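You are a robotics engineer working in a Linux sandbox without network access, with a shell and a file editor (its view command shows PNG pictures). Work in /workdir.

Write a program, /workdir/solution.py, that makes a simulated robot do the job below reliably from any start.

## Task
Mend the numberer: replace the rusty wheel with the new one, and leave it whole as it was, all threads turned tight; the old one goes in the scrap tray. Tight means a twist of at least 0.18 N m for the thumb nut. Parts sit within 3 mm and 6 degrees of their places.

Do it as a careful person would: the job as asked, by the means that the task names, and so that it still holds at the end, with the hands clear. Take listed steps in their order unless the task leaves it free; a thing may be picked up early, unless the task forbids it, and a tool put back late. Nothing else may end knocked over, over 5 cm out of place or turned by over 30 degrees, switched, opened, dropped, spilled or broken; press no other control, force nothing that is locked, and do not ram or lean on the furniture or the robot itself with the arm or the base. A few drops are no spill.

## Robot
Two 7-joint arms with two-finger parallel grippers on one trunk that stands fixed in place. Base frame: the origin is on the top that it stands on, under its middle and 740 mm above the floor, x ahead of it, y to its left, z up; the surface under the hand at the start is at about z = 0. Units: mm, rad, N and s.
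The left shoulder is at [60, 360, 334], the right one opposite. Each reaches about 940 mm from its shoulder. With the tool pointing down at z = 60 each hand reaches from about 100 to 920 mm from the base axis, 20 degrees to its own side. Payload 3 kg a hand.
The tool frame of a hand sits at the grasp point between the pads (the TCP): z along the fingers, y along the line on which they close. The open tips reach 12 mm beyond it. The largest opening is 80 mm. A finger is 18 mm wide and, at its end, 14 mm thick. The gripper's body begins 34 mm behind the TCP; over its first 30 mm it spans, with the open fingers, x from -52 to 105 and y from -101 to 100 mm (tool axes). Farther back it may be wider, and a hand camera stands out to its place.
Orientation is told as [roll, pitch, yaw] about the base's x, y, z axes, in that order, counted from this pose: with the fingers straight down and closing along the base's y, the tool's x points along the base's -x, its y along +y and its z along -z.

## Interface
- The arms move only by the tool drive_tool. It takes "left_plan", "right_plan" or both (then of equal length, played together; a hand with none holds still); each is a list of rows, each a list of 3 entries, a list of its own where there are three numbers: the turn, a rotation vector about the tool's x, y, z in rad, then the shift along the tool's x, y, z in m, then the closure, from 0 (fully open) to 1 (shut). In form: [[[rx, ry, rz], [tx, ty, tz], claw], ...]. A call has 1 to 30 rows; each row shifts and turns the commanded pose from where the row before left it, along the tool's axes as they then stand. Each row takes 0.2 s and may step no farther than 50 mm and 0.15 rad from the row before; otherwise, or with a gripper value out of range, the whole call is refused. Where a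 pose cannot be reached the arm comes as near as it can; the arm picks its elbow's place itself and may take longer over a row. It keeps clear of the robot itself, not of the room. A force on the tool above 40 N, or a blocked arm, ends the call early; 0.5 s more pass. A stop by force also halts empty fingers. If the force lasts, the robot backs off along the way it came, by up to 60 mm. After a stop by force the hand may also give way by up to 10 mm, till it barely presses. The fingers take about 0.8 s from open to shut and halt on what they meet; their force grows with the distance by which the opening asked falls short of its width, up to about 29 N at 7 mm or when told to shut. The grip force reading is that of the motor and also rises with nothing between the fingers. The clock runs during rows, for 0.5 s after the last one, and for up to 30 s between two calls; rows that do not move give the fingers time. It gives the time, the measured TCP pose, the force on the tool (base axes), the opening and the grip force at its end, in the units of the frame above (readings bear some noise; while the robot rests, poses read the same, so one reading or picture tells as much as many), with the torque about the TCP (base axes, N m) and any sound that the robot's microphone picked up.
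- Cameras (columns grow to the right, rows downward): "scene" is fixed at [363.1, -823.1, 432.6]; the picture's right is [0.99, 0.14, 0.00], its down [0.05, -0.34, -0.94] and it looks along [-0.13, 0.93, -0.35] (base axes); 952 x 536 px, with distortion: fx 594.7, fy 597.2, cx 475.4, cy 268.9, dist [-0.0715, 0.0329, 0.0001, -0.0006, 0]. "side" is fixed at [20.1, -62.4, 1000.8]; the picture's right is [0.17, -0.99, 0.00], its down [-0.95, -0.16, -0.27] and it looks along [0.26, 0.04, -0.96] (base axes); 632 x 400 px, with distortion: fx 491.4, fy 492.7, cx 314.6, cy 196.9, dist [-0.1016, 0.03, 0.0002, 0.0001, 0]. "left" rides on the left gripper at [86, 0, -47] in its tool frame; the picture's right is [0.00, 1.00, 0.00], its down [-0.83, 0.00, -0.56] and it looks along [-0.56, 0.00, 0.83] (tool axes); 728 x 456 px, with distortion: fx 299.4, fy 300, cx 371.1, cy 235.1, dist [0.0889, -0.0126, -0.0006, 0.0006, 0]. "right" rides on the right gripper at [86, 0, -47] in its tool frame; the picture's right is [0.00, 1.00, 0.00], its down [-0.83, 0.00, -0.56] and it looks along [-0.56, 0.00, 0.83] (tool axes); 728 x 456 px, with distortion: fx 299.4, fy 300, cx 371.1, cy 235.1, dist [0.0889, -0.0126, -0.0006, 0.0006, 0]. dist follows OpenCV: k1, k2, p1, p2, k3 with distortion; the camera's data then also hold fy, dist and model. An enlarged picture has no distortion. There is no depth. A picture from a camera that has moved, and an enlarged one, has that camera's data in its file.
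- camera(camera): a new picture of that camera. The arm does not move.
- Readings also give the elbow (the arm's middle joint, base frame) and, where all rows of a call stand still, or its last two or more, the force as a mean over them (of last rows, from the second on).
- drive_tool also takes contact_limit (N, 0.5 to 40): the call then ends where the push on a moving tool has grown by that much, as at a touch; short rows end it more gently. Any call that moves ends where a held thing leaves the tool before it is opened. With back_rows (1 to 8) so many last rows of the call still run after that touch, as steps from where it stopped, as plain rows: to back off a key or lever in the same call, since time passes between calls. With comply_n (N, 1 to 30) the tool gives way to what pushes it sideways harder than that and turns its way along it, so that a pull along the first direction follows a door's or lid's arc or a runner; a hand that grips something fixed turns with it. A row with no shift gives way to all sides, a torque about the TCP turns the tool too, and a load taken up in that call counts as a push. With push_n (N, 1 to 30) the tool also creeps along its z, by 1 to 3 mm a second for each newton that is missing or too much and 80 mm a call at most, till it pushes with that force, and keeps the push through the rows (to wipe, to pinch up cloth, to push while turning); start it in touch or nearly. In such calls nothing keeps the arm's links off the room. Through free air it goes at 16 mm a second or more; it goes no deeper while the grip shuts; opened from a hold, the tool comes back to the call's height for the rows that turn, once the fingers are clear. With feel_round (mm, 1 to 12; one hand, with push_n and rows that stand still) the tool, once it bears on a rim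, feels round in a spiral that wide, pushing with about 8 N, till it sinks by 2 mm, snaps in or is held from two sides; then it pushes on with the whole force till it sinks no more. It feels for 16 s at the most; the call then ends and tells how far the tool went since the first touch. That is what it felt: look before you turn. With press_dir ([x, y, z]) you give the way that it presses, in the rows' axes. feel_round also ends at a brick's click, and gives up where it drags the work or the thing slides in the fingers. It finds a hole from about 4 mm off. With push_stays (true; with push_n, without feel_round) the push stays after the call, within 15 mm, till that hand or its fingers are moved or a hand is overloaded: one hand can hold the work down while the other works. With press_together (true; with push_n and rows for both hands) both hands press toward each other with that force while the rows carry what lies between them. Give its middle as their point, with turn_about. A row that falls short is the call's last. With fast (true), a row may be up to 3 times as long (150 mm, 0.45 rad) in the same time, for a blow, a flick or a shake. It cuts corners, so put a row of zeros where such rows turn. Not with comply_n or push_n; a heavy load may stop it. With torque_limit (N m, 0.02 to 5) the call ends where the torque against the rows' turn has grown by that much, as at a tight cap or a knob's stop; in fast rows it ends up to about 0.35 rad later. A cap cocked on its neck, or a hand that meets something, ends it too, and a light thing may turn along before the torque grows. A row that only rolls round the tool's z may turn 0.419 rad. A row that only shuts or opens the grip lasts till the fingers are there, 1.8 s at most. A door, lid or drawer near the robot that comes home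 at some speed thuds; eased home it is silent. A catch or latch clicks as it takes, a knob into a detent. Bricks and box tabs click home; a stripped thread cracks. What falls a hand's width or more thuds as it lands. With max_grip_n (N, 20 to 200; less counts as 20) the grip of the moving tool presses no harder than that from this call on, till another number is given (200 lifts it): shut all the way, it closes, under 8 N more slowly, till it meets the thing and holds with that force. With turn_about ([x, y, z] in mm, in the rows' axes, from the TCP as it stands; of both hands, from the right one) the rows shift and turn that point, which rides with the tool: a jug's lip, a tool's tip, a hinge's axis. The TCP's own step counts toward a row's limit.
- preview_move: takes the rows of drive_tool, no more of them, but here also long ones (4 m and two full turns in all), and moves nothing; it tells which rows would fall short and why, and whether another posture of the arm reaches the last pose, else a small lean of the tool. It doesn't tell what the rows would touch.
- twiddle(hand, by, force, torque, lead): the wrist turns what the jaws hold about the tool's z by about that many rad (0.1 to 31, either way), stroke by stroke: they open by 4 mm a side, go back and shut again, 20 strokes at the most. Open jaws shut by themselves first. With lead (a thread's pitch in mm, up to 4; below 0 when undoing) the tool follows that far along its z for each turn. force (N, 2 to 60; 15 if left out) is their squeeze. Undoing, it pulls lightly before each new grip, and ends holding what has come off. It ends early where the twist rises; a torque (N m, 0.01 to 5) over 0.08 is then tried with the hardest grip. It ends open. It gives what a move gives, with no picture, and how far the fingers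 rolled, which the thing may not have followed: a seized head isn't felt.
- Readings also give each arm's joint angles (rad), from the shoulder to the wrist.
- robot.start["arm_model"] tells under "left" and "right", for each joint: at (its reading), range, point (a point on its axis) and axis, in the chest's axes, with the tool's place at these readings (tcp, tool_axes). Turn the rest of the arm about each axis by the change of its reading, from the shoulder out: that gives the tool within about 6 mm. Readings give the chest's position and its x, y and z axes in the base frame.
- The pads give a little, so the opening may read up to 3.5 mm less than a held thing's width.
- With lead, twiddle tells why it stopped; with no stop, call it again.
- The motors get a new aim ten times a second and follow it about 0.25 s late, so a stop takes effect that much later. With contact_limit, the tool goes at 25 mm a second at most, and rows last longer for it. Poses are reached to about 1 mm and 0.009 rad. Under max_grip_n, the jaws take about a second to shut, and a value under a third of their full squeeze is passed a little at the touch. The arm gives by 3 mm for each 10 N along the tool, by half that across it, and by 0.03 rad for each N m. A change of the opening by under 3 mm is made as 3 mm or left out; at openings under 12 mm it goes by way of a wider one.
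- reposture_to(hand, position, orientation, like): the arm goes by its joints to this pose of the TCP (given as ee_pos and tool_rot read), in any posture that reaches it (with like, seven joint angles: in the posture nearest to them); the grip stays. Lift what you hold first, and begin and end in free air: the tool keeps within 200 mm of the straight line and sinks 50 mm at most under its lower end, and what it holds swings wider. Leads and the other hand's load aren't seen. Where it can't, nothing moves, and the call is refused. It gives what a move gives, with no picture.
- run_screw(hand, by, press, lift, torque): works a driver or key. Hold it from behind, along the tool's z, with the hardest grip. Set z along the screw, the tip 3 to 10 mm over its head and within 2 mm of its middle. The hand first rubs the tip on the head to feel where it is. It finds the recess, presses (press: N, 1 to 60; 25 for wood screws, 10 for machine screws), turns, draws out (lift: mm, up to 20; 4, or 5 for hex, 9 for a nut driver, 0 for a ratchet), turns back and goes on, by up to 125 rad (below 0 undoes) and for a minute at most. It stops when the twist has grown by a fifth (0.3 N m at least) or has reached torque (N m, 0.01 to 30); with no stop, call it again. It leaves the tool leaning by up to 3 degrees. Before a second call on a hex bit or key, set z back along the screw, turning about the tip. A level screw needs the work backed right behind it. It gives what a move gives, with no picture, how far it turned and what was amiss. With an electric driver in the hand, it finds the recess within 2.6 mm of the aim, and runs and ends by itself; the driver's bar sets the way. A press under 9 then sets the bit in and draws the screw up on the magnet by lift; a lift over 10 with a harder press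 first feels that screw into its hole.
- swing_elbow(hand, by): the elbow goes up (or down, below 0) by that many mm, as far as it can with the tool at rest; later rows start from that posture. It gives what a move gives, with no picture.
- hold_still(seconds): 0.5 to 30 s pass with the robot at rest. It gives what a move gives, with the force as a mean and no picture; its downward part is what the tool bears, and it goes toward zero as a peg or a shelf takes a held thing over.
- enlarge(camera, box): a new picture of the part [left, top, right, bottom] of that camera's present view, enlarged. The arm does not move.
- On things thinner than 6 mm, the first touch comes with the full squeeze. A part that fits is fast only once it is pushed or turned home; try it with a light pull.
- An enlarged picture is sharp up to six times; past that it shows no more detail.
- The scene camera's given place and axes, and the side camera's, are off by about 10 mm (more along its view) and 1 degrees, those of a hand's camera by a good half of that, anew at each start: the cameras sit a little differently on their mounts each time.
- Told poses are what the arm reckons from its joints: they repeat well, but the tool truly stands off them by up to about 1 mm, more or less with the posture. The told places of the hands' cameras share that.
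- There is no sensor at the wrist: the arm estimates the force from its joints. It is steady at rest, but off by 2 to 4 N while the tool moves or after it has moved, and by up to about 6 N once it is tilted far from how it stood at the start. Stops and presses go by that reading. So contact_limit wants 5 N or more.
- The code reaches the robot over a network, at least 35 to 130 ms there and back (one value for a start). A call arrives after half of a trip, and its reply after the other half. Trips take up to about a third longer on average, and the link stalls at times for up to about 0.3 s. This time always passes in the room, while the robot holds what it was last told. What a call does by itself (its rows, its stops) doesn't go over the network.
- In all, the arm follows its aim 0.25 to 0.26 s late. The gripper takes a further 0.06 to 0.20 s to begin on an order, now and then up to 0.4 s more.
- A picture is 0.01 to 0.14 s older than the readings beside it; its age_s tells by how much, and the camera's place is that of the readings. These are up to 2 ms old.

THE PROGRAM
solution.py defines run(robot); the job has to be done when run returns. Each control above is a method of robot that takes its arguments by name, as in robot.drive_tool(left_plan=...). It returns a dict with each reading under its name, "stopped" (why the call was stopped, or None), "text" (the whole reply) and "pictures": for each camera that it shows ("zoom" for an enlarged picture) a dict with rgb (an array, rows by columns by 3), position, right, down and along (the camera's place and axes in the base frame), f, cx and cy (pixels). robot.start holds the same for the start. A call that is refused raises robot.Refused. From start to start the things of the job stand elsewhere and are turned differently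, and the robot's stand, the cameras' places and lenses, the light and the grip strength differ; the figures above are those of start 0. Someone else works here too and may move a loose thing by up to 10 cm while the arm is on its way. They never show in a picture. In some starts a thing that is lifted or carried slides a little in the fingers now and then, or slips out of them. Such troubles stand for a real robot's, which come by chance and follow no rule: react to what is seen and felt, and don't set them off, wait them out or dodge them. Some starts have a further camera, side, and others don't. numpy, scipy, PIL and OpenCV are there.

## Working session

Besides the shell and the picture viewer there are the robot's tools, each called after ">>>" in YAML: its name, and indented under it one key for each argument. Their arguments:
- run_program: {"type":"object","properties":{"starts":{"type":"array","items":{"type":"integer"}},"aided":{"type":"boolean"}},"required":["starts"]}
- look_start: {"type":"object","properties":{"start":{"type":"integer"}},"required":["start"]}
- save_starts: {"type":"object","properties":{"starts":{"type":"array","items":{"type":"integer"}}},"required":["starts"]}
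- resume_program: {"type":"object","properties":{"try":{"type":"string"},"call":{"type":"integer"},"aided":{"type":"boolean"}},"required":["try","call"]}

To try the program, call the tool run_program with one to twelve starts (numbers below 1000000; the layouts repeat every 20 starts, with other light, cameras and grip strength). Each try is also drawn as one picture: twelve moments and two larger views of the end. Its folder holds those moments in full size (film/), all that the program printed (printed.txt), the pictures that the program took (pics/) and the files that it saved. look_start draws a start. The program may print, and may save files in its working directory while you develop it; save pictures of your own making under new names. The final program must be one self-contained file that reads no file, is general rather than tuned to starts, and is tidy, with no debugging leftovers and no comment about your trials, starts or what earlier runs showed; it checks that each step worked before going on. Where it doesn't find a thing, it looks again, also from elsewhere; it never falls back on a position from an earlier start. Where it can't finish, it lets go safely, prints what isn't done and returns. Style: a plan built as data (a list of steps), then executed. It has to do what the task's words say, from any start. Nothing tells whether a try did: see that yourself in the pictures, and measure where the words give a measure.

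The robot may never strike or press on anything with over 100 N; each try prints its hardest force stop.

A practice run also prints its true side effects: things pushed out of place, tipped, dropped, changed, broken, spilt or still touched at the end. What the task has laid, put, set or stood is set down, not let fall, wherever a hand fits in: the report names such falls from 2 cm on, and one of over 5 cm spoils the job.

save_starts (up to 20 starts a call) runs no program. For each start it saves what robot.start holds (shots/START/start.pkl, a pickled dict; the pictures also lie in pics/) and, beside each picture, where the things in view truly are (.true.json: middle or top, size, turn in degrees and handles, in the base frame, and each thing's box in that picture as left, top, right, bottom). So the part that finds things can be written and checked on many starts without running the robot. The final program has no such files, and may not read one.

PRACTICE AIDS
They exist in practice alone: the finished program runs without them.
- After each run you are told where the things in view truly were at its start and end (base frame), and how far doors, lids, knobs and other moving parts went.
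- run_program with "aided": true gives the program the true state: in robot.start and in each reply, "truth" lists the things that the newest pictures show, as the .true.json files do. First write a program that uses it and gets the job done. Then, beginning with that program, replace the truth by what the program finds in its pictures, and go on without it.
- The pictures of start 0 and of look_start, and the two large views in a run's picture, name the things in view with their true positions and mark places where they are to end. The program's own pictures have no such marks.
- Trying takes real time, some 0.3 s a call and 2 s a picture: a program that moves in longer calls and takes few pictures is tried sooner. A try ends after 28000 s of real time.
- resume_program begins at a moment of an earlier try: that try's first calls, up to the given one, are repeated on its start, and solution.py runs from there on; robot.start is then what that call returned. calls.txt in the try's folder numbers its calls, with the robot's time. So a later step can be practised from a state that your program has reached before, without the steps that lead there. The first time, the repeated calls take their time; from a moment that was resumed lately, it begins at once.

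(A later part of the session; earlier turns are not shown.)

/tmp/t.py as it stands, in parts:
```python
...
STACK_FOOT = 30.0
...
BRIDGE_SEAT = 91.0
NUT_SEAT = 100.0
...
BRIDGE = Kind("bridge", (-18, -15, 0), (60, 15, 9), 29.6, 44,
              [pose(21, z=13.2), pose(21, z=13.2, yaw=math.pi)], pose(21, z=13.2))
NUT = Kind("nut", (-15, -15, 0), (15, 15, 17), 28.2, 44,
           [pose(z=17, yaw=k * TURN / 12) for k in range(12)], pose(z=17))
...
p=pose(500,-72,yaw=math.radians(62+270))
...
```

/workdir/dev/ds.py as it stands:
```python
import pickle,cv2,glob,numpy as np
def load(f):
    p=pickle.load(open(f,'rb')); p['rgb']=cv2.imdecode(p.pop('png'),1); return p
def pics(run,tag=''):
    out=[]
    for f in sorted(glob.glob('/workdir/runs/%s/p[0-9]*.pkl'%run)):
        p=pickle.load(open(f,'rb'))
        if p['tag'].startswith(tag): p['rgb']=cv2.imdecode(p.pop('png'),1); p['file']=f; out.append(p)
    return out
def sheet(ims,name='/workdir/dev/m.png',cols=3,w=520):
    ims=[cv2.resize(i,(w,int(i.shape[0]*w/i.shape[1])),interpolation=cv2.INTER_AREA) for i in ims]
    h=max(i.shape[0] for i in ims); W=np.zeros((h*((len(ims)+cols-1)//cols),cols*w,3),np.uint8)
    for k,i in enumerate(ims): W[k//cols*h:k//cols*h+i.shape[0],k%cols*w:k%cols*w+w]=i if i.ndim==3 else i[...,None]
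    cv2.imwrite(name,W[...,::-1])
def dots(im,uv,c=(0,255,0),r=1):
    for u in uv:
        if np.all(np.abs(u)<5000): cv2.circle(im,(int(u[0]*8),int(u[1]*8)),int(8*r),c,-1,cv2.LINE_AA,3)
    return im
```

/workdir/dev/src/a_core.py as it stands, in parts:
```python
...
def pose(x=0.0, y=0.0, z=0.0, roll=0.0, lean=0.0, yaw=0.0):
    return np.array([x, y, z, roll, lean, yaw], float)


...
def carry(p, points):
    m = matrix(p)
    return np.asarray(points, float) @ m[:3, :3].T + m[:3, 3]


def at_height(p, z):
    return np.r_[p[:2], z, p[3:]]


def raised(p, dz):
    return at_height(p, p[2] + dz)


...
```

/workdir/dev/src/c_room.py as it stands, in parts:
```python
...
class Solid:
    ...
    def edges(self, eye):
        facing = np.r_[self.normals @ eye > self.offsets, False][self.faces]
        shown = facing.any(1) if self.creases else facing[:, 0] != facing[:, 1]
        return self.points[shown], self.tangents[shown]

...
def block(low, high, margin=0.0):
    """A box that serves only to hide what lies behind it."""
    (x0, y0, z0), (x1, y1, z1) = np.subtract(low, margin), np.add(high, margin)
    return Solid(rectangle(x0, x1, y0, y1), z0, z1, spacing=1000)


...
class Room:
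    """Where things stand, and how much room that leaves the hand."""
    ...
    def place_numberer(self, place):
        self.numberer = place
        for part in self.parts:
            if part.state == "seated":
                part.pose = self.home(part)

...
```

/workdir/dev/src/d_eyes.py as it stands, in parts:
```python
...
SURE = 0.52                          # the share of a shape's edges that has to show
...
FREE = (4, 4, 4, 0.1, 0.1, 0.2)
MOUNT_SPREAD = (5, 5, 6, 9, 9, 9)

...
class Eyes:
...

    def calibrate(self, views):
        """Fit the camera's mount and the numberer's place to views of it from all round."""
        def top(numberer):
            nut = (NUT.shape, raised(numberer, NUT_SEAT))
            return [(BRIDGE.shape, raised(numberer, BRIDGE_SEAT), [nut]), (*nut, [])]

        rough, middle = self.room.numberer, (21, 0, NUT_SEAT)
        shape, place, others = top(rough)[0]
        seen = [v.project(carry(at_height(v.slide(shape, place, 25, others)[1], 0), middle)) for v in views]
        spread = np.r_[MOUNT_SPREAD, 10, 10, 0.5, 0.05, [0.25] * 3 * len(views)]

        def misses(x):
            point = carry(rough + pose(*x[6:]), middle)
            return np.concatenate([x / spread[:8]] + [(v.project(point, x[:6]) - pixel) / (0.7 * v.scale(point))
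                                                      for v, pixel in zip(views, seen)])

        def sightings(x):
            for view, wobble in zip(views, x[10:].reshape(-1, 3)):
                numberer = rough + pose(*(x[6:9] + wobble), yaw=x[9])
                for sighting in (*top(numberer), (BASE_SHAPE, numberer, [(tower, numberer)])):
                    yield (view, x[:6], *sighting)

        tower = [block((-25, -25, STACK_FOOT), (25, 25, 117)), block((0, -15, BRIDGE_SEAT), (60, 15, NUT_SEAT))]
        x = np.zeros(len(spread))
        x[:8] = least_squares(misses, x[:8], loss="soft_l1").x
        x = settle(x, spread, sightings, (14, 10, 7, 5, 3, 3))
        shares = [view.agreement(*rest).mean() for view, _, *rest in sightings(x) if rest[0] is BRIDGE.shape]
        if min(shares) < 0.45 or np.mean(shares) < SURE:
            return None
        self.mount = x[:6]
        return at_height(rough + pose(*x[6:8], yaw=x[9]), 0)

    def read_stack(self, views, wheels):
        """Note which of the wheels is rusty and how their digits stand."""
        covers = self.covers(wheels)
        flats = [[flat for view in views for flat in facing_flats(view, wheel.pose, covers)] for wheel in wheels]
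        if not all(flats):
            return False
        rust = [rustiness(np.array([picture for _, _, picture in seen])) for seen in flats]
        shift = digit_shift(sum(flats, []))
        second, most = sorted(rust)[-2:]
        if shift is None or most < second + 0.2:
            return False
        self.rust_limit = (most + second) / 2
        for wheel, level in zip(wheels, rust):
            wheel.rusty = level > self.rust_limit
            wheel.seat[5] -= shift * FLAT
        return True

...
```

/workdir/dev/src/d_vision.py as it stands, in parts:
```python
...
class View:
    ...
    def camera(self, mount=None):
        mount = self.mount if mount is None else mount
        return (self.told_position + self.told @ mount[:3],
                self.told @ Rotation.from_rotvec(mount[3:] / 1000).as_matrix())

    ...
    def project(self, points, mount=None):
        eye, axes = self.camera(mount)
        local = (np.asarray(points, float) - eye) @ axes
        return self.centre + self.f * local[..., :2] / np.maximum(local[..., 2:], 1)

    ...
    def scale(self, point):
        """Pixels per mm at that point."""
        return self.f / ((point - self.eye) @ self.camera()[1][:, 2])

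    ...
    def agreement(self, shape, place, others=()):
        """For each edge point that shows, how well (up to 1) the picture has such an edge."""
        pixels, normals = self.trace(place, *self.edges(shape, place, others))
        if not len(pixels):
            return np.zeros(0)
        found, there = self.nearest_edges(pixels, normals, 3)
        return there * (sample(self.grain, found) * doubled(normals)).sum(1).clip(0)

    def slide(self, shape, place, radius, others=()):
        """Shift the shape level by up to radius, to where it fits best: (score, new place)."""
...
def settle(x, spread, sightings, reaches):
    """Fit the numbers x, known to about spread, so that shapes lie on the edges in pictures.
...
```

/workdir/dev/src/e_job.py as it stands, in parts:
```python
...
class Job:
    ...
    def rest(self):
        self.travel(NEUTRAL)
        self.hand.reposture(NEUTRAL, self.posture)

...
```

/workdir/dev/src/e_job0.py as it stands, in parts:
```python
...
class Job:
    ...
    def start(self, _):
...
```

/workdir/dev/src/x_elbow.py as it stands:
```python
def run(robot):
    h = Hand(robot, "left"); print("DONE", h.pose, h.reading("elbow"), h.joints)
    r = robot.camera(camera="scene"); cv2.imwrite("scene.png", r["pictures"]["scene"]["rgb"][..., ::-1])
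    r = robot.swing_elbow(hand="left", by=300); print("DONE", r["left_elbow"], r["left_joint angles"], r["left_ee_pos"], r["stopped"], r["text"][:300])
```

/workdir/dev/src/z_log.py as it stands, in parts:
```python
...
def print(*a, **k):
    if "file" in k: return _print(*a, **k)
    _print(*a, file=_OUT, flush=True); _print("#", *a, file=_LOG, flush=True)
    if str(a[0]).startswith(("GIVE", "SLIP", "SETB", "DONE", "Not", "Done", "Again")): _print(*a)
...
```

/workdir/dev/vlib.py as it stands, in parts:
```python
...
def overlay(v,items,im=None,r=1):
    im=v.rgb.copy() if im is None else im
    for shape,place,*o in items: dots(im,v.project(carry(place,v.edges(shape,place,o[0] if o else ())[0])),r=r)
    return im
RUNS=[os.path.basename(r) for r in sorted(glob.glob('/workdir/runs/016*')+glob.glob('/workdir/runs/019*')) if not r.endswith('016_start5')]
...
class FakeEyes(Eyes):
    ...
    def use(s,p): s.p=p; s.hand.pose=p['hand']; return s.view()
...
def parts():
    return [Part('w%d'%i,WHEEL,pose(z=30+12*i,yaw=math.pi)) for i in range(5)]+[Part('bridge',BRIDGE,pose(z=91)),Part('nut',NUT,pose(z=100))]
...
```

View /workdir/runs/024_start2/scene.png

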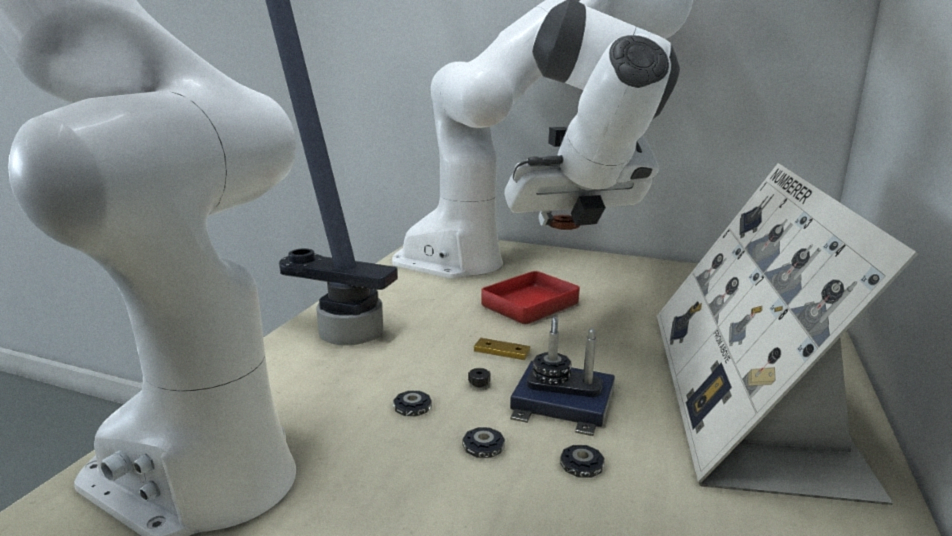

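View /workdir/runs/024_start2/film.png

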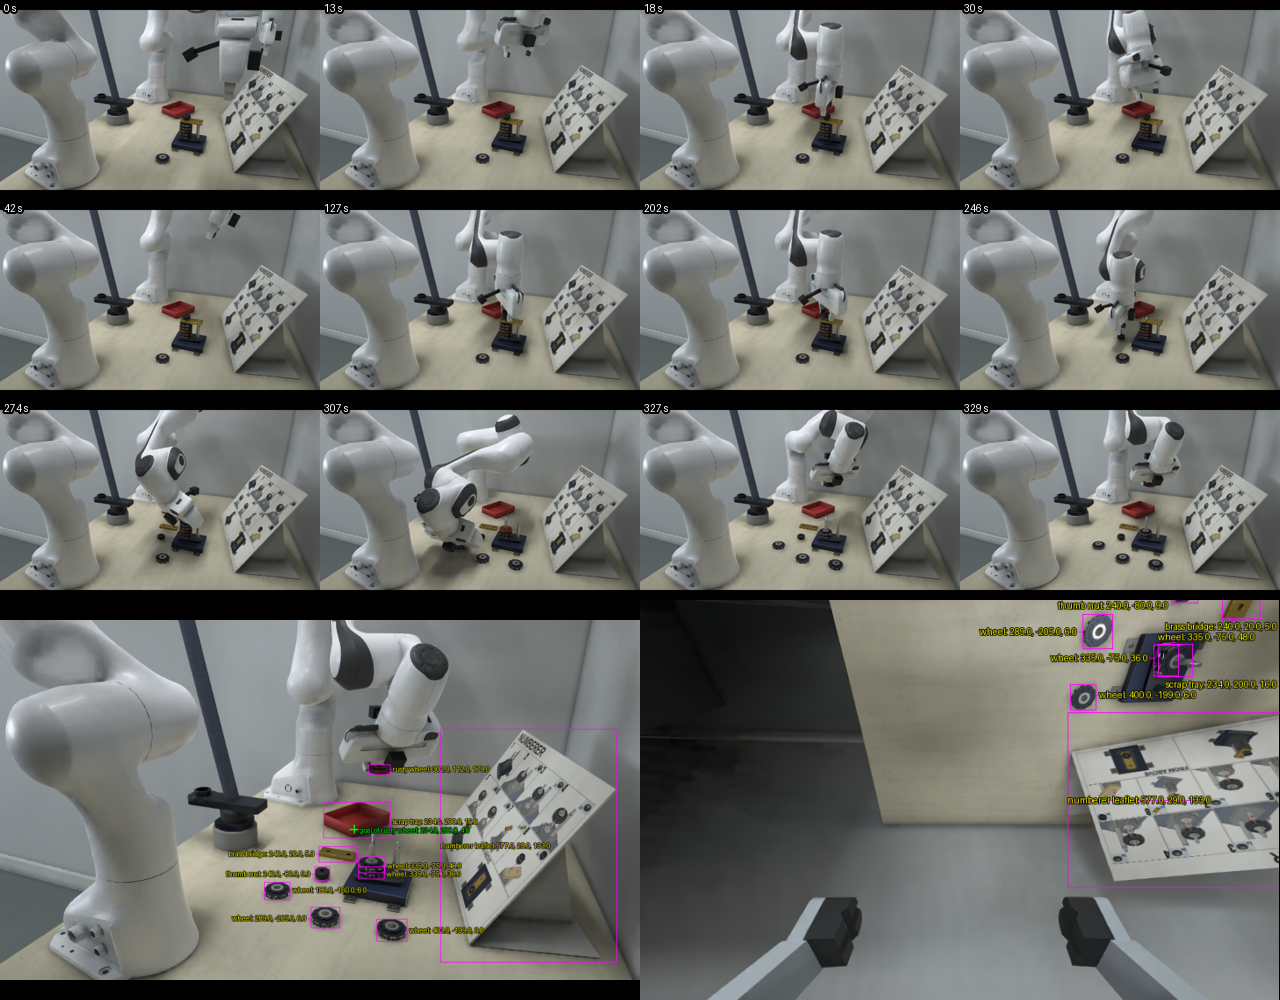

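```bash
cd /workdir/dev; cat > t11.py <<'E'
from ds import *
np.set_printoptions(precision=0,suppress=True,linewidth=200)
ims=[]
for k in range(20):
    S=pickle.load(open('/workdir/shots/%d/start.pkl'%k,'rb')); p=S['pictures']['scene']; im=p['rgb'].copy()
    K=np.array([[p['f'],0,p['cx']],[0,p['fy'],p['cy']],[0,0,1]]); R=np.array([p['right'],p['down'],p['along']]); t=-R@np.array(p['position'])
    def pr(P): return cv2.projectPoints(np.array(P,float),cv2.Rodrigues(R)[0],t,K,np.array(p['dist']))[0][:,0]
    for y,c in ((500,(0,255,0)),(600,(255,0,0))): dots(im,pr([(x,y,0) for x in range(0,800,20)]),c,1.5)
    for x,c in ((700,(0,255,0)),(800,(255,0,0))): dots(im,pr([(x,y,0) for y in range(-400,600,20)]),c,1.5)
    dots(im,pr([(x,y,z) for x in (-50,120) for y in (-60,60) for z in range(0,120,10)]),(255,255,0),1.5)
    print(k,list(S['pictures']),np.array(S['pictures'].get('side',p)['position']))
    ims.append(im)
sheet(ims[:12],cols=3,w=620)
E
python t11.py
```

```text
0 ['scene', 'right', 'left', 'side'] [  20.  -62. 1001.]
1 ['scene', 'right', 'left', 'side'] [ -11. -240. 1027.]
2 ['scene', 'right', 'left', 'side'] [ 118. -253.  970.]
3 ['scene', 'right', 'left', 'side'] [ 564. -937.  750.]
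4 ['scene', 'right', 'left', 'side'] [  74. -306. 1036.]
5 ['scene', 'right', 'left', 'side'] [ -20.  124. 1010.]
6 ['scene', 'right', 'left', 'side'] [ 106. -255. 1028.]
7 ['scene', 'right', 'left', 'side'] [ -48.  134. 1026.]
8 ['scene', 'right', 'left', 'side'] [ 60. 175. 974.]
9 ['scene', 'right', 'left', 'side'] [  87. -128. 1008.]
10 ['scene', 'right', 'left', 'side'] [ 104.  125. 1037.]
11 ['scene', 'right', 'left', 'side'] [  66.   76. 1033.]
12 ['scene', 'right', 'left', 'side'] [ 371.  -87. 1108.]
13 ['scene', 'right', 'left', 'side'] [ -55.  137. 1325.]
14 ['scene', 'right', 'left', 'side'] [ 513. -805.  467.]
15 ['scene', 'right', 'left', 'side'] [ 139.  149. 1003.]
16 ['scene', 'right', 'left', 'side'] [  98.  -48. 1036.]
17 ['scene', 'right', 'left', 'side'] [ 61. 265. 954.]
18 ['scene', 'right', 'left', 'side'] [  26.   90. 1005.]
19 ['scene', 'right', 'left', 'side'] [ 179.  323. 1366.]
```

View /workdir/dev/m.png

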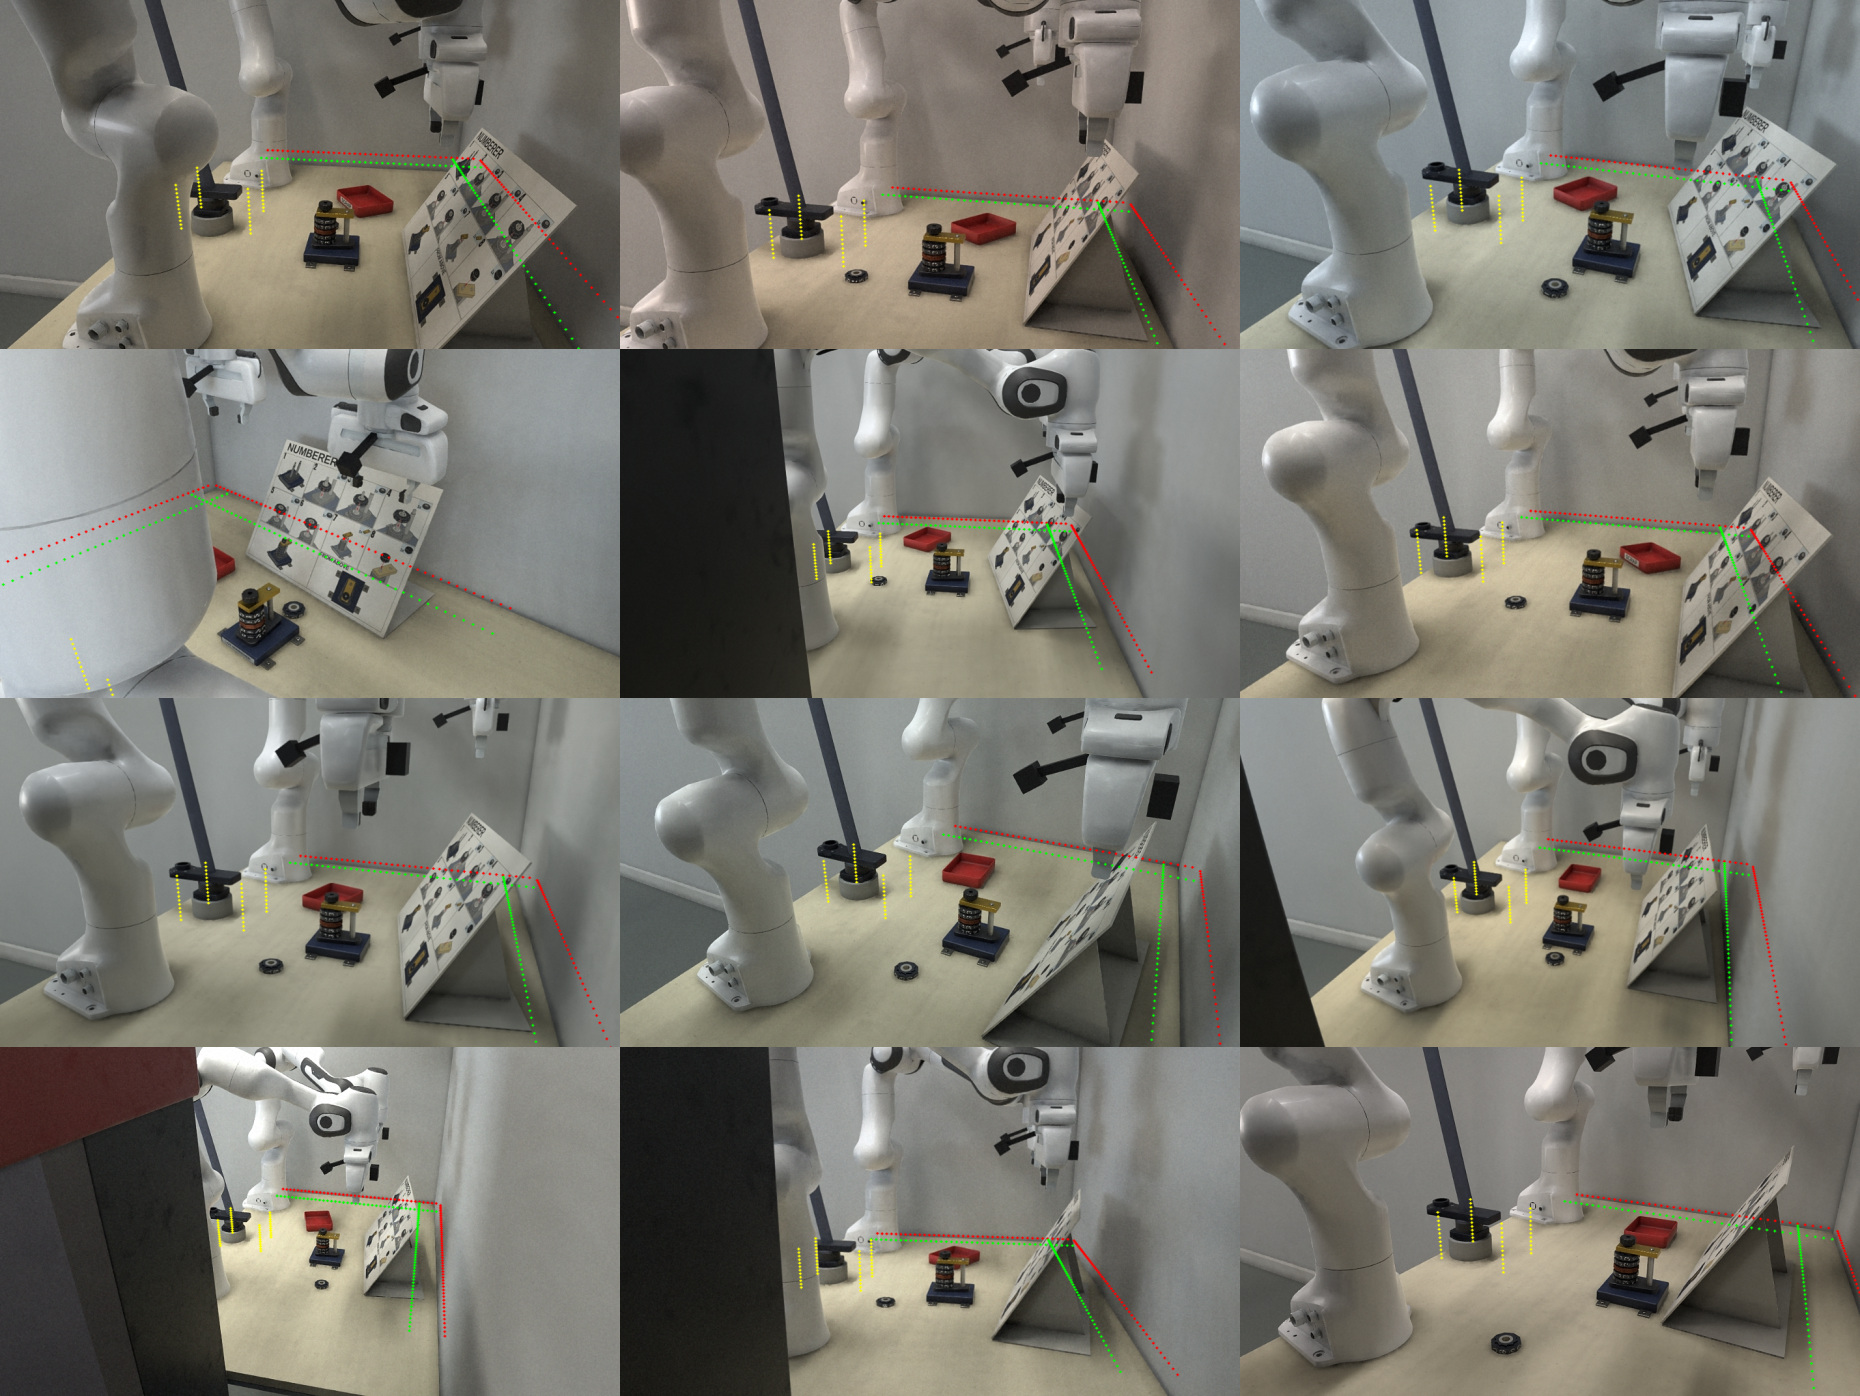

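```bash
cd /workdir/dev; cat t9.py; python -c "
import pickle,numpy as np
m=pickle.load(open('mounts3.pkl','rb')); A=np.array([v[:6] for v in m.values()]) if not isinstance(list(m.values())[0],tuple) else np.array([v[0] for v in m.values()]); np.set_printoptions(precision=1,suppress=True); print(A.std(0),A.mean(0),np.abs(A).max(0),len(A))"; grep -v '^   pic' ../runs/023_start15/out.txt | head -30 | cut -c1-200; grep -c inspect ../runs/023_start15/out.txt
```

```text
from vlib import *
M=pickle.load(open('mounts2.pkl','rb')); M3={}
_ds=digit_shift
def digit_shift(flats):
    flats=list(flats); scores, weight = np.zeros(10), 1e-6
    for k, square, picture in flats:
        grey = np.sqrt(picture.mean(-1)).astype(np.float32)
        scores += square * np.roll([cv2.matchTemplate(grey, d, cv2.TM_CCOEFF_NORMED).max() for d in DIGITS], -k); weight += square
    global LAST; LAST=(len(flats),int(scores.argmax()),np.sort(scores)[-2:]/weight); return _ds(flats)
import vlib; vlib.digit_shift=digit_shift
for run in RUNS:
    P=pics(run); room=Room(parts()); E=FakeEyes(room); cal=[p for p in P if p['tag']=='cal']; N0=pose(*tposes(cal[0],'thumb nut')[0][:2]); t=time.time()
    room.place_numberer(N0+pose(8,-9,yaw=.02)); V=[E.use(p) for p in cal]; N=E.calibrate(V); room.place_numberer(N); M3[run]=(E.mount,N)
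    W=room.parts[:5]; ok=E.read_stack(V,W)
    rust=[rustiness(np.array([f[2] for v in V for f in facing_flats(v,w.pose,E.covers(W))])) for w in W]
    out=[run[4:],(N-N0)[[0,1,5]]*[1,1,1000],E.mount-M[run],ok,LAST,np.array(rust),'%.1f'%(time.time()-t)]
    print(*out)
    T=ttray(P); room.parts=[]
    out=[]
    for p in P:
        if p['tag'] in('tray','survey','survey2'):
            E.hand.load=None if p['held'] is None else Part('',WHEEL,None,held=p['held']); q=E.find_tray(E.use(p)); out.append(None if q is None else round(apart(q,T),1))
    E.hand.load=None
    for p in P:
        if p['tag']=='held:new wheel' and p['hand'][4]<.3:
            w=Part('',WHEEL,None,held=p['held'],unread=True); E.use(p); LAST=None; r=E.in_hand(w); out+=[r,LAST]
    print('    ',*out)
pickle.dump(M3,open('mounts3.pkl','wb'))
[3.9 4.3 4.3 8.  6.2 6.9] [ 1.3 -1.4 -2.  -0.9 -1.9 -1. ] [ 9.2  9.  11.3 14.1 13.1 14.1] 13
STEP survey 4.2
    find_leaflet [567.55 -60.04   0.    -0.    -1.05  -0.11]
    find_numberer [378.33 -26.82   0.    -0.     0.    -0.  ]
STEP inspect 12.9
   calibrate None [0. 0. 0. 0. 0. 0.]
STEP survey 34.0
    find_numberer None
    find_numberer None
    find_numberer None
    find_numberer None
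    find_numberer [ 102.23 -347.79    0.     -0.     -0.      2.37]
Again, as the numberer could not be measured.
STEP back_off 64.5
STEP inspect 64.5
STEP survey 64.5
    find_numberer [382.79 -20.04   0.     0.    -0.     0.  ]
Again, as the numberer could not be measured.
STEP back_off 82.8
STEP inspect 83.7
   calibrate [386.06 -25.14   0.     0.     0.    -0.  ] [  0.74   4.5  -20.05  -4.68  -1.08   2.91]
    find_leaflet [556.77 -60.73   0.     0.    -1.05  -0.11]
   digits 29 0 [0.37 0.63]
    read_stack True
STEP locate ('new wheel', 'lost', '') 104.8
    find_tray [324.3  165.98   0.    -0.     0.     1.31]
   fit [ 288.37 -171.43    0.11   -0.      0.      0.11] 0.93 from [ 288. -174.    0.    0.]
STEP lay_aside ('thumb nut', 'seated', '') 113.0
STEP locate ('thumb nut', 'seated', '') 113.0
STEP lift_off ('thumb nut', 'seated', '') 113.0
STEP twirl 123.9
19
```

```bash
cd /workdir/dev; cat > t12.py <<'E'
from vlib import *
P=pics('023_start15'); print([p['tag'] for p in P][:40])
cal=[p for p in P if p['tag']=='<listcomp>' or p['tag']=='inspect'][:8]
room=Room(parts()); E=FakeEyes(room); rough=pose(378.33,-26.82)
ims=[]
for p in cal:
    v=E.use(p); nut=(NUT.shape,raised(rough,100)); s,q=v.slide(BRIDGE.shape,raised(rough,91),25,[nut])
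    im=overlay(v,[(BRIDGE.shape,raised(rough,91),[nut])]); dots(im,v.project(carry(q,v.edges(BRIDGE.shape,q)[0])),(255,0,0)); ims.append(im); print(s,q)
sheet(ims,cols=3,w=500)
E
python t12.py
```

```text
['survey', 'survey', 'find_numberer', 'inspect', 'inspect', 'inspect', 'inspect', 'inspect', 'inspect', 'inspect', 'inspect', 'survey', 'find_numberer', 'find_numberer', 'find_numberer', 'survey', 'find_numberer', 'find_numberer', 'find_numberer', 'survey', 'find_numberer', 'find_numberer', 'find_numberer', 'survey', 'find_numberer', 'find_numberer', 'find_numberer', 'survey', 'find_numberer', 'find_numberer', 'survey', 'find_numberer', 'inspect', 'inspect', 'inspect', 'inspect', 'inspect', 'inspect', 'inspect', 'inspect']
0.3405417786946984 [356.47 -45.57  91.     0.     0.     0.  ]
0.26482828589028684 [351.58 -25.78  91.     0.     0.     0.  ]
0.2969553868020944 [342.4  -26.38  91.     0.     0.     0.  ]
0.27374834450498553 [384.13  -3.32  91.     0.     0.     0.  ]
0.20324757211284109 [384.84 -13.2   91.     0.     0.     0.  ]
0.32455604641002156 [384.21 -26.83  91.     0.     0.     0.  ]
0.4664238935021426 [385.59 -26.39  91.     0.     0.     0.  ]
0.347330589270344 [393.73 -18.76  91.     0.     0.     0.  ]
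```

View /workdir/dev/m.png

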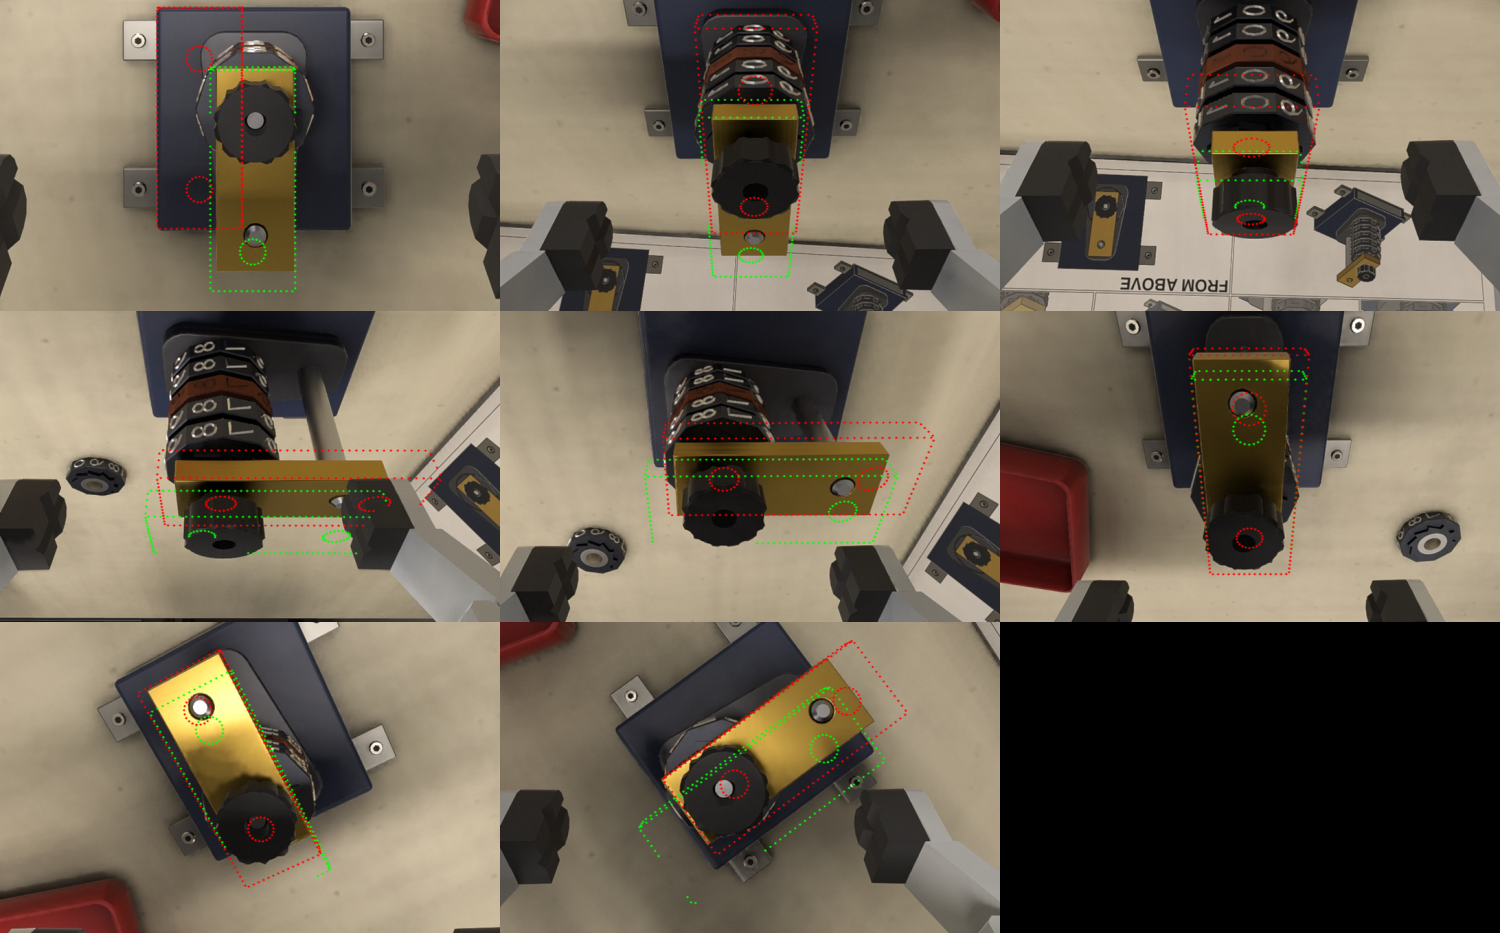

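```bash
cd /workdir/dev; python - <<'E'
import re
s=open('src/d_eyes.py').read()
old=s[s.index("        rough, middle = self.room.numberer"):s.index("        def sightings(x):\n            for view, wobble")]
new='''        def slides(mount):
            for view in views:
                view.mount = mount
                yield view.slide(shape, place, 30, others)

        rough, middle = self.room.numberer, (21, 0, NUT_SEAT)
        shape, place, others = top(rough)[0]
        mount = max((pose(z=z) for z in range(-30, 31, 6)), key=lambda m: sum(score for score, _ in slides(m)))
        seen = [view.project(carry(at_height(slid, 0), middle)) for view, (_, slid) in zip(views, slides(mount))]
        spread = np.r_[MOUNT_SPREAD, 10, 10, 0.5, 0.05, [0.25] * 3 * len(views)]

        def misses(x):
            point = carry(rough + pose(*x[6:]), middle)
            return np.concatenate([(x - np.r_[mount, 0, 0]) / spread[:8]] + [
                (view.project(point, x[:6]) - pixel) / (0.7 * view.scale(point)) for view, pixel in zip(views, seen)])

'''
s=s.replace(old,new)
s=s.replace("x[:8] = least_squares(misses, x[:8], loss=\"soft_l1\").x","x[:8] = least_squares(misses, x[:8], loss=\"soft_l1\").x")
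s=s.replace("MOUNT_SPREAD = (5, 5, 6, 9, 9, 9)","MOUNT_SPREAD = (6, 6, 6, 10, 10, 10)")
open('src/d_eyes.py','w').write(s)
E
cat > t13.py <<'E'
from vlib import *
M=pickle.load(open('mounts3.pkl','rb')); rng=np.random.default_rng(int(sys.argv[1]))
data=[(r,[p for p in pics(r) if p['tag']=='cal'],M[r][0],M[r][1]) for r in RUNS]
data.append(('023_start15',[p for p in pics('023_start15') if p['tag']=='inspect'][:8],np.array([0.74,4.5,-20.05,-4.68,-1.08,2.91]),pose(386.06,-25.14)))
for run,cal,m,N0 in data:
    for rep in range(2):
        want=rng.normal(size=6)*[8,8,15,13,13,13]
        Q=[]
        for p in cal:
            v=view(p,m); eye,ax=v.camera(); told=ax@Rotation.from_rotvec(-want[3:]/1000).as_matrix()
            Q.append(dict(p,position=eye-told@want[:3],right=told[:,0],down=told[:,1],along=told[:,2]))
        room=Room(parts()); E=FakeEyes(room); t=time.time()
        e=pose(*rng.normal(size=2)*8,yaw=rng.normal()*.02); room.place_numberer(N0+e); N=E.calibrate([E.use(p) for p in Q])
        print(run[4:],want.round(),e[:2].round(),'FAIL' if N is None else (np.abs(N-N0)[:2].max().round(2),np.abs(E.mount-want)[:3].max().round(2)),'%.1f'%(time.time()-t),flush=True)
E
(python t13.py 1 > o1.txt & python t13.py 2 > o2.txt; wait); cat o1.txt o2.txt | sed 's/np.float64//g'
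```

```text
start2 [  3.   7.   5. -17.  12.   6.] [-4.  5.] ((0.0), (0.04)) 1.6
start2 [  2.   0.   8. -10.  -2.  -6.] [5. 0.] ((0.0), (0.02)) 1.4
start3 [-6. -2.  0. -4. 17. 13.] [-22. -15.] ((0.0), (0.03)) 1.5
start3 [ -3.   2.   3.  28. -14.  -5.] [16.  5.] ((0.01), (0.09)) 1.3
start4 [ -4. -13.   3.   1. -16.  -9.] [-1. -8.] ((0.0), (0.04)) 1.3
start4 [ 1.  0. -8.  8. 12.  4.] [-7.  6.] ((0.0), (0.02)) 1.2
start6 [  7.  -9.  14.  -0. -16.  -4.] [0. 2.] ((0.0), (0.02)) 1.3
start6 [ -9.   2.  -7.   3.  10. -21.] [ 2. 10.] ((0.01), (0.08)) 1.3
start7 [ -6.   6.   4.  12.  -4. -19.] [-1. -4.] ((0.01), (0.05)) 1.3
start7 [  2. -13. -18.  11.   9.  -8.] [-0.  4.] ((0.0), (0.03)) 1.4
start10 [  7.   2.  -1.  -3.  14. -29.] [-1.  0.] ((0.0), (0.05)) 1.3
start10 [ 3. -5. 13. -2.  9. 16.] [ 3. -7.] ((0.0), (0.02)) 1.2
start11 [ 14.  -1. -10.   2.  -2.  11.] [0. 0.] ((0.01), (0.03)) 1.1
start11 [  4.  -8.  10.  20. -20. -32.] [ 5. 20.] ((0.0), (0.04)) 1.3
start12 [-10.   5. -13.  -7.  -5.   7.] [-3.  2.] ((0.0), (0.04)) 1.4
start12 [ -7.  -3. -14.   0. -15. -14.] [12. -0.] ((0.0), (0.05)) 1.3
start23 [  4.  -3.  -3.   6.   4. -15.] [ 7. -5.] ((0.01), (0.07)) 1.1
start23 [ -7.  -3.  24. -15.   2. -28.] [-0.  7.] ((0.01), (0.1)) 1.5
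start25 [-5.  2. 11.  9. 26.  3.] [-5. -1.] ((0.01), (0.03)) 1.5
start25 [  1.  -0.   3. -22.  11.  -7.] [-9.  5.] ((0.0), (0.01)) 1.5
start27 [  4.   1. -14.  37.  11. -15.] [-6.  1.] ((0.0), (0.05)) 1.5
start27 [  1.  -4.  18.  13. -35.   1.] [-13.   9.] ((0.0), (0.02)) 1.4
start8 [  4.  -9.  27.  26. -14.   5.] [-5. -0.] ((0.0), (0.02)) 1.6
start8 [15. -8. -4.  7. -8. -3.] [-5. -1.] ((0.0), (0.02)) 1.5
start9 [-4. -2. -5.  1. -4. 10.] [-3. -1.] ((0.0), (0.07)) 1.3
start9 [ -4. -10.   8. -15. -10.   5.] [ 3. -3.] ((0.0), (0.09)) 1.2
start15 [  3.   2. -21.  10.  -9. -15.] [ 1. -1.] ((0.01), (0.64)) 1.7
start15 [-13.  14.  -9. -20.   8.  -5.] [ 3. -3.] ((0.01), (0.6)) 1.9
start2 [  2.  -4.  -6. -32.  23.  15.] [-3.  6.] ((0.01), (0.05)) 1.6
start2 [ -4.   8.  -5.  -4. -10.   6.] [-1.  4.] ((0.01), (0.04)) 1.5
start3 [ 1. -7. 13.  2.  4.  5.] [-8.  6.] ((0.0), (0.02)) 1.6
start3 [-13. -14. -23.  11.   2.  14.] [6. 2.] ((0.01), (0.02)) 1.2
start4 [ -1.   7. -17.  -5.   3.  23.] [-6. -9.] ((0.0), (0.03)) 1.4
start4 [  8.  -2.  20. -24.  15.  13.] [-11.   1.] ((0.0), (0.02)) 1.4
start6 [  1.   8.  36.   4.  -4. -10.] [ 5. -2.] ((0.0), (0.02)) 1.4
start6 [ -1.   5. -16. -20. -32.  16.] [ 1. 12.] ((0.01), (0.07)) 1.4
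start7 [ -6.   4.  -1. -16. -12.  23.] [3. 3.] ((0.0), (0.04)) 1.3
start7 [ -6.   7.  -2. -10.  -2. -12.] [2. 9.] ((0.01), (0.05)) 1.4
start10 [ 11.  -5.   2. -11.  -3.   1.] [-3. -6.] ((0.0), (0.03)) 1.2
start10 [ -7. -13.  -4.   5.  12.   8.] [20.  3.] FAIL 1.2
start11 [ 15.  -8.  15. -12.   5. -26.] [ 7. -1.] ((0.0), (0.04)) 1.3
start11 [ 13.   6.   1. -10.  -1.  -2.] [6. 6.] ((0.0), (0.03)) 1.2
start12 [ -4.  -4. -20.  -8.  -1.   9.] [11. -6.] ((0.0), (0.02)) 1.4
start12 [ -4.  17.  -1.   7. -12. -11.] [ 2. -3.] ((0.0), (0.05)) 1.3
start23 [-12.   5. -13.  22.  -4.  14.] [-11.   3.] ((0.0), (0.03)) 1.3
start23 [-4.  0. -5.  3. 10.  8.] [ -1. -11.] ((0.0), (0.04)) 1.5
start25 [ -2. -17.  11.  -3.  -3.  12.] [5. 2.] ((0.01), (0.05)) 1.4
start25 [  2.   3. -13.  14.   7. -26.] [  1. -10.] ((0.0), (0.05)) 1.5
start27 [  6.  -9. -13.   1.  -3.  20.] [ 6. -2.] ((0.01), (0.04)) 1.3
start27 [-16.   2.  13.  -2.  -9.   7.] [16.  2.] ((0.0), (0.04)) 1.2
start8 [ 12. -15.   8.  -8.  12. -11.] [11.  2.] ((0.0), (0.05)) 1.5
start8 [-16.  -3.  19.   2.   1.  -3.] [6. 3.] ((0.0), (0.01)) 1.3
start9 [ -8.  10.  20. -17.  30.   9.] [ -4. -15.] ((0.01), (0.08)) 1.2
start9 [  4.  -5. -27.  15.  -8.  -6.] [23. 17.] FAIL 1.1
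start15 [ -4.   5. -34.   1. -10. -17.] [-13.   4.] ((0.02), (0.58)) 1.8
start15 [  1.   7. -13. -16. -23.  -4.] [ 6. -1.] ((0.01), (0.67)) 2.1
```

```bash
cd /workdir/dev; python - <<'E'
s=open('src/d_eyes.py').read()
old=s[s.index("    def calibrate(self, views):"):s.index("    def read_stack(self")]
new='''    def calibrate(self, views):
        """Fit the camera's mount and the numberer's place to views of it from all round."""
        rough, middle = self.room.numberer, (21, 0, NUT_SEAT)
        tower = [block((-25, -25, STACK_FOOT), (25, 25, 117)), block((0, -15, BRIDGE_SEAT), (60, 15, NUT_SEAT))]
        spread = np.r_[MOUNT_SPREAD, 10, 10, 0.5, 0.05, [0.25] * 3 * len(views)]

        def sightings(x):
            for view, wobble in zip(views, x[10:].reshape(-1, 3)):
                view.mount, numberer = x[:6], rough + pose(*(x[6:9] + wobble), yaw=x[9])
                nut = (NUT.shape, raised(numberer, NUT_SEAT))
                yield view, x[:6], BRIDGE.shape, raised(numberer, BRIDGE_SEAT), [nut]
                yield view, x[:6], *nut, []
                yield view, x[:6], BASE_SHAPE, numberer, [(tower, numberer)]

        def slides(x):
            return [view.slide(shape, place, 36, others)
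                    for view, _, shape, place, others in sightings(x) if shape is BRIDGE.shape]

        def misses(y, first, seen):
            point = carry(rough + pose(*y[6:]), middle)
            return np.concatenate([(y - first) / spread[:8]] + [
                (view.project(point, y[:6]) - pixel) / (0.7 * view.scale(point)) for view, pixel in zip(views, seen)])

        x = np.zeros(len(spread))
        along = np.eye(len(x))[2]
        for _ in range(2):
            x = max((x + z * along for z in range(-30, 31, 6)), key=lambda x: sum(score for score, _ in slides(x)))
            seen = [view.project(carry(at_height(slid, 0), middle)) for view, (_, slid) in zip(views, slides(x))]
            x[:8] = least_squares(misses, x[:8], loss="soft_l1", args=(x[:8].copy(), seen)).x
        x = settle(x, spread, sightings, (14, 10, 7, 5, 3, 3))
        shares = [view.agreement(*rest).mean() for view, _, *rest in sightings(x) if rest[0] is BRIDGE.shape]
        if min(shares) < 0.45 or np.mean(shares) < SURE:
            return None
        self.mount = x[:6]
        return at_height(rough + pose(*x[6:8], yaw=x[9]), 0)

'''
s=s.replace(old,new)
open('src/d_eyes.py','w').write(s)
E
(python t13.py 3 > o1.txt & python t13.py 2 > o2.txt; wait); cat o1.txt o2.txt | sed 's/np.float64//g' | awk '{print}' | grep -c FAIL; cat o1.txt o2.txt | sed 's/np.float64//g' | grep -E "FAIL|\(0\.[1-9]|\([1-9]"; tail -1 o1.txt; cat t7.py
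```

```text
0
start9 [-16.   1.  -2. -14.   7.  -6.] [-14.  -2.] ((0.01), (0.1)) 1.5
start15 [  1. -10.   9.  10. -15.  -9.] [-1. -5.] ((0.01), (0.66)) 3.3
start15 [  2.  -8. -12.  -1.  30.  -2.] [1. 4.] ((0.01), (0.63)) 1.9
start15 [ -4.   5. -34.   1. -10. -17.] [-13.   4.] ((0.01), (0.63)) 2.3
start15 [  1.   7. -13. -16. -23.  -4.] [ 6. -1.] ((0.01), (0.66)) 3.6
start15 [  2.  -8. -12.  -1.  30.  -2.] [1. 4.] (np.float64(0.01), np.float64(0.63)) 1.9
from vlib import *
for run in SUR:
    P=pics(run,'survey'); room=Room(parts()); E=FakeEyes(room); t=time.time(); V=[E.use(p) for p in P]
    room.leaflet=E.find_leaflet(*V); N0=pose(*tposes(P[0],'thumb nut')[0][:2]); T0=ttray(P); out=[]
    T=[t_ for t_ in P[0]['truth'] if 'leaflet' in t_['name']][0]; L=chain(pose(*T['centre'][:2],yaw=math.radians(T['yaw'])+math.pi/2),pose(-97))
    pl,lo,hi=room.leaflet; out.append(carry(inverse(L),carry(pl,[[0,lo[1],0],[0,hi[1],0]]))[:,:2].ravel().round())
    for p in P:
        v=E.use(p); N=E.find_numberer(v); tr=E.find_tray(v)
        out+=['N',None if N is None else (N-N0)[[0,1,5]],'T',None if tr is None else np.r_[(tr-T0)[:2],wrap(tr[5]-T0[5],math.pi)]]
    print(run[-7:],*out,'%.1f'%(time.time()-t))
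```

```bash
cd /workdir/dev; cat > t14.py <<'E'
from ds import *
import json
ims=[]
for k in range(20):
    S=pickle.load(open('/workdir/shots/%d/start.pkl'%k,'rb')); p=S['pictures']['side']; im=p['rgb'].copy()
    T=json.load(open(glob.glob('/workdir/shots/%d/pics/*side.true.json'%k)[0])); T=T if isinstance(T,list) else list(T.values())[0]
    nut=[t['centre'] for t in T if 'nut' in t['name']]
    K=np.array([[p['f'],0,p['cx']],[0,p['fy'],p['cy']],[0,0,1]]); R=np.array([p['right'],p['down'],p['along']]); t=-R@np.array(p['position'])
    def pr(P): return cv2.projectPoints(np.array(P,float),cv2.Rodrigues(R)[0],t,K,np.array(p['dist']))[0][:,0]
    for y,c in ((500,(0,255,0)),(600,(255,0,0))): dots(im,pr([(x,y,0) for x in range(0,800,30)]),c,2)
    for x,c in ((600,(0,0,255)),(700,(0,255,0)),(800,(255,0,0))): dots(im,pr([(x,y,0) for y in range(-600,600,30)]),c,2)
    cv2.putText(im,'%d %s'%(k,nut and nut[0][:2]),(5,30),0,1,(255,0,255),2)
    print(k,nut,S['left_ee_pos'],S['right_ee_pos'])
    ims.append(im)
sheet(ims,cols=4,w=460)
E
python t14.py
```

```text
Traceback (most recent call last):
  File "/workdir/dev/t14.py", line 7, in <module>
    nut=[t['centre'] for t in T if 'nut' in t['name']]
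                              ^
TypeError: 'float' object is not iterable
```

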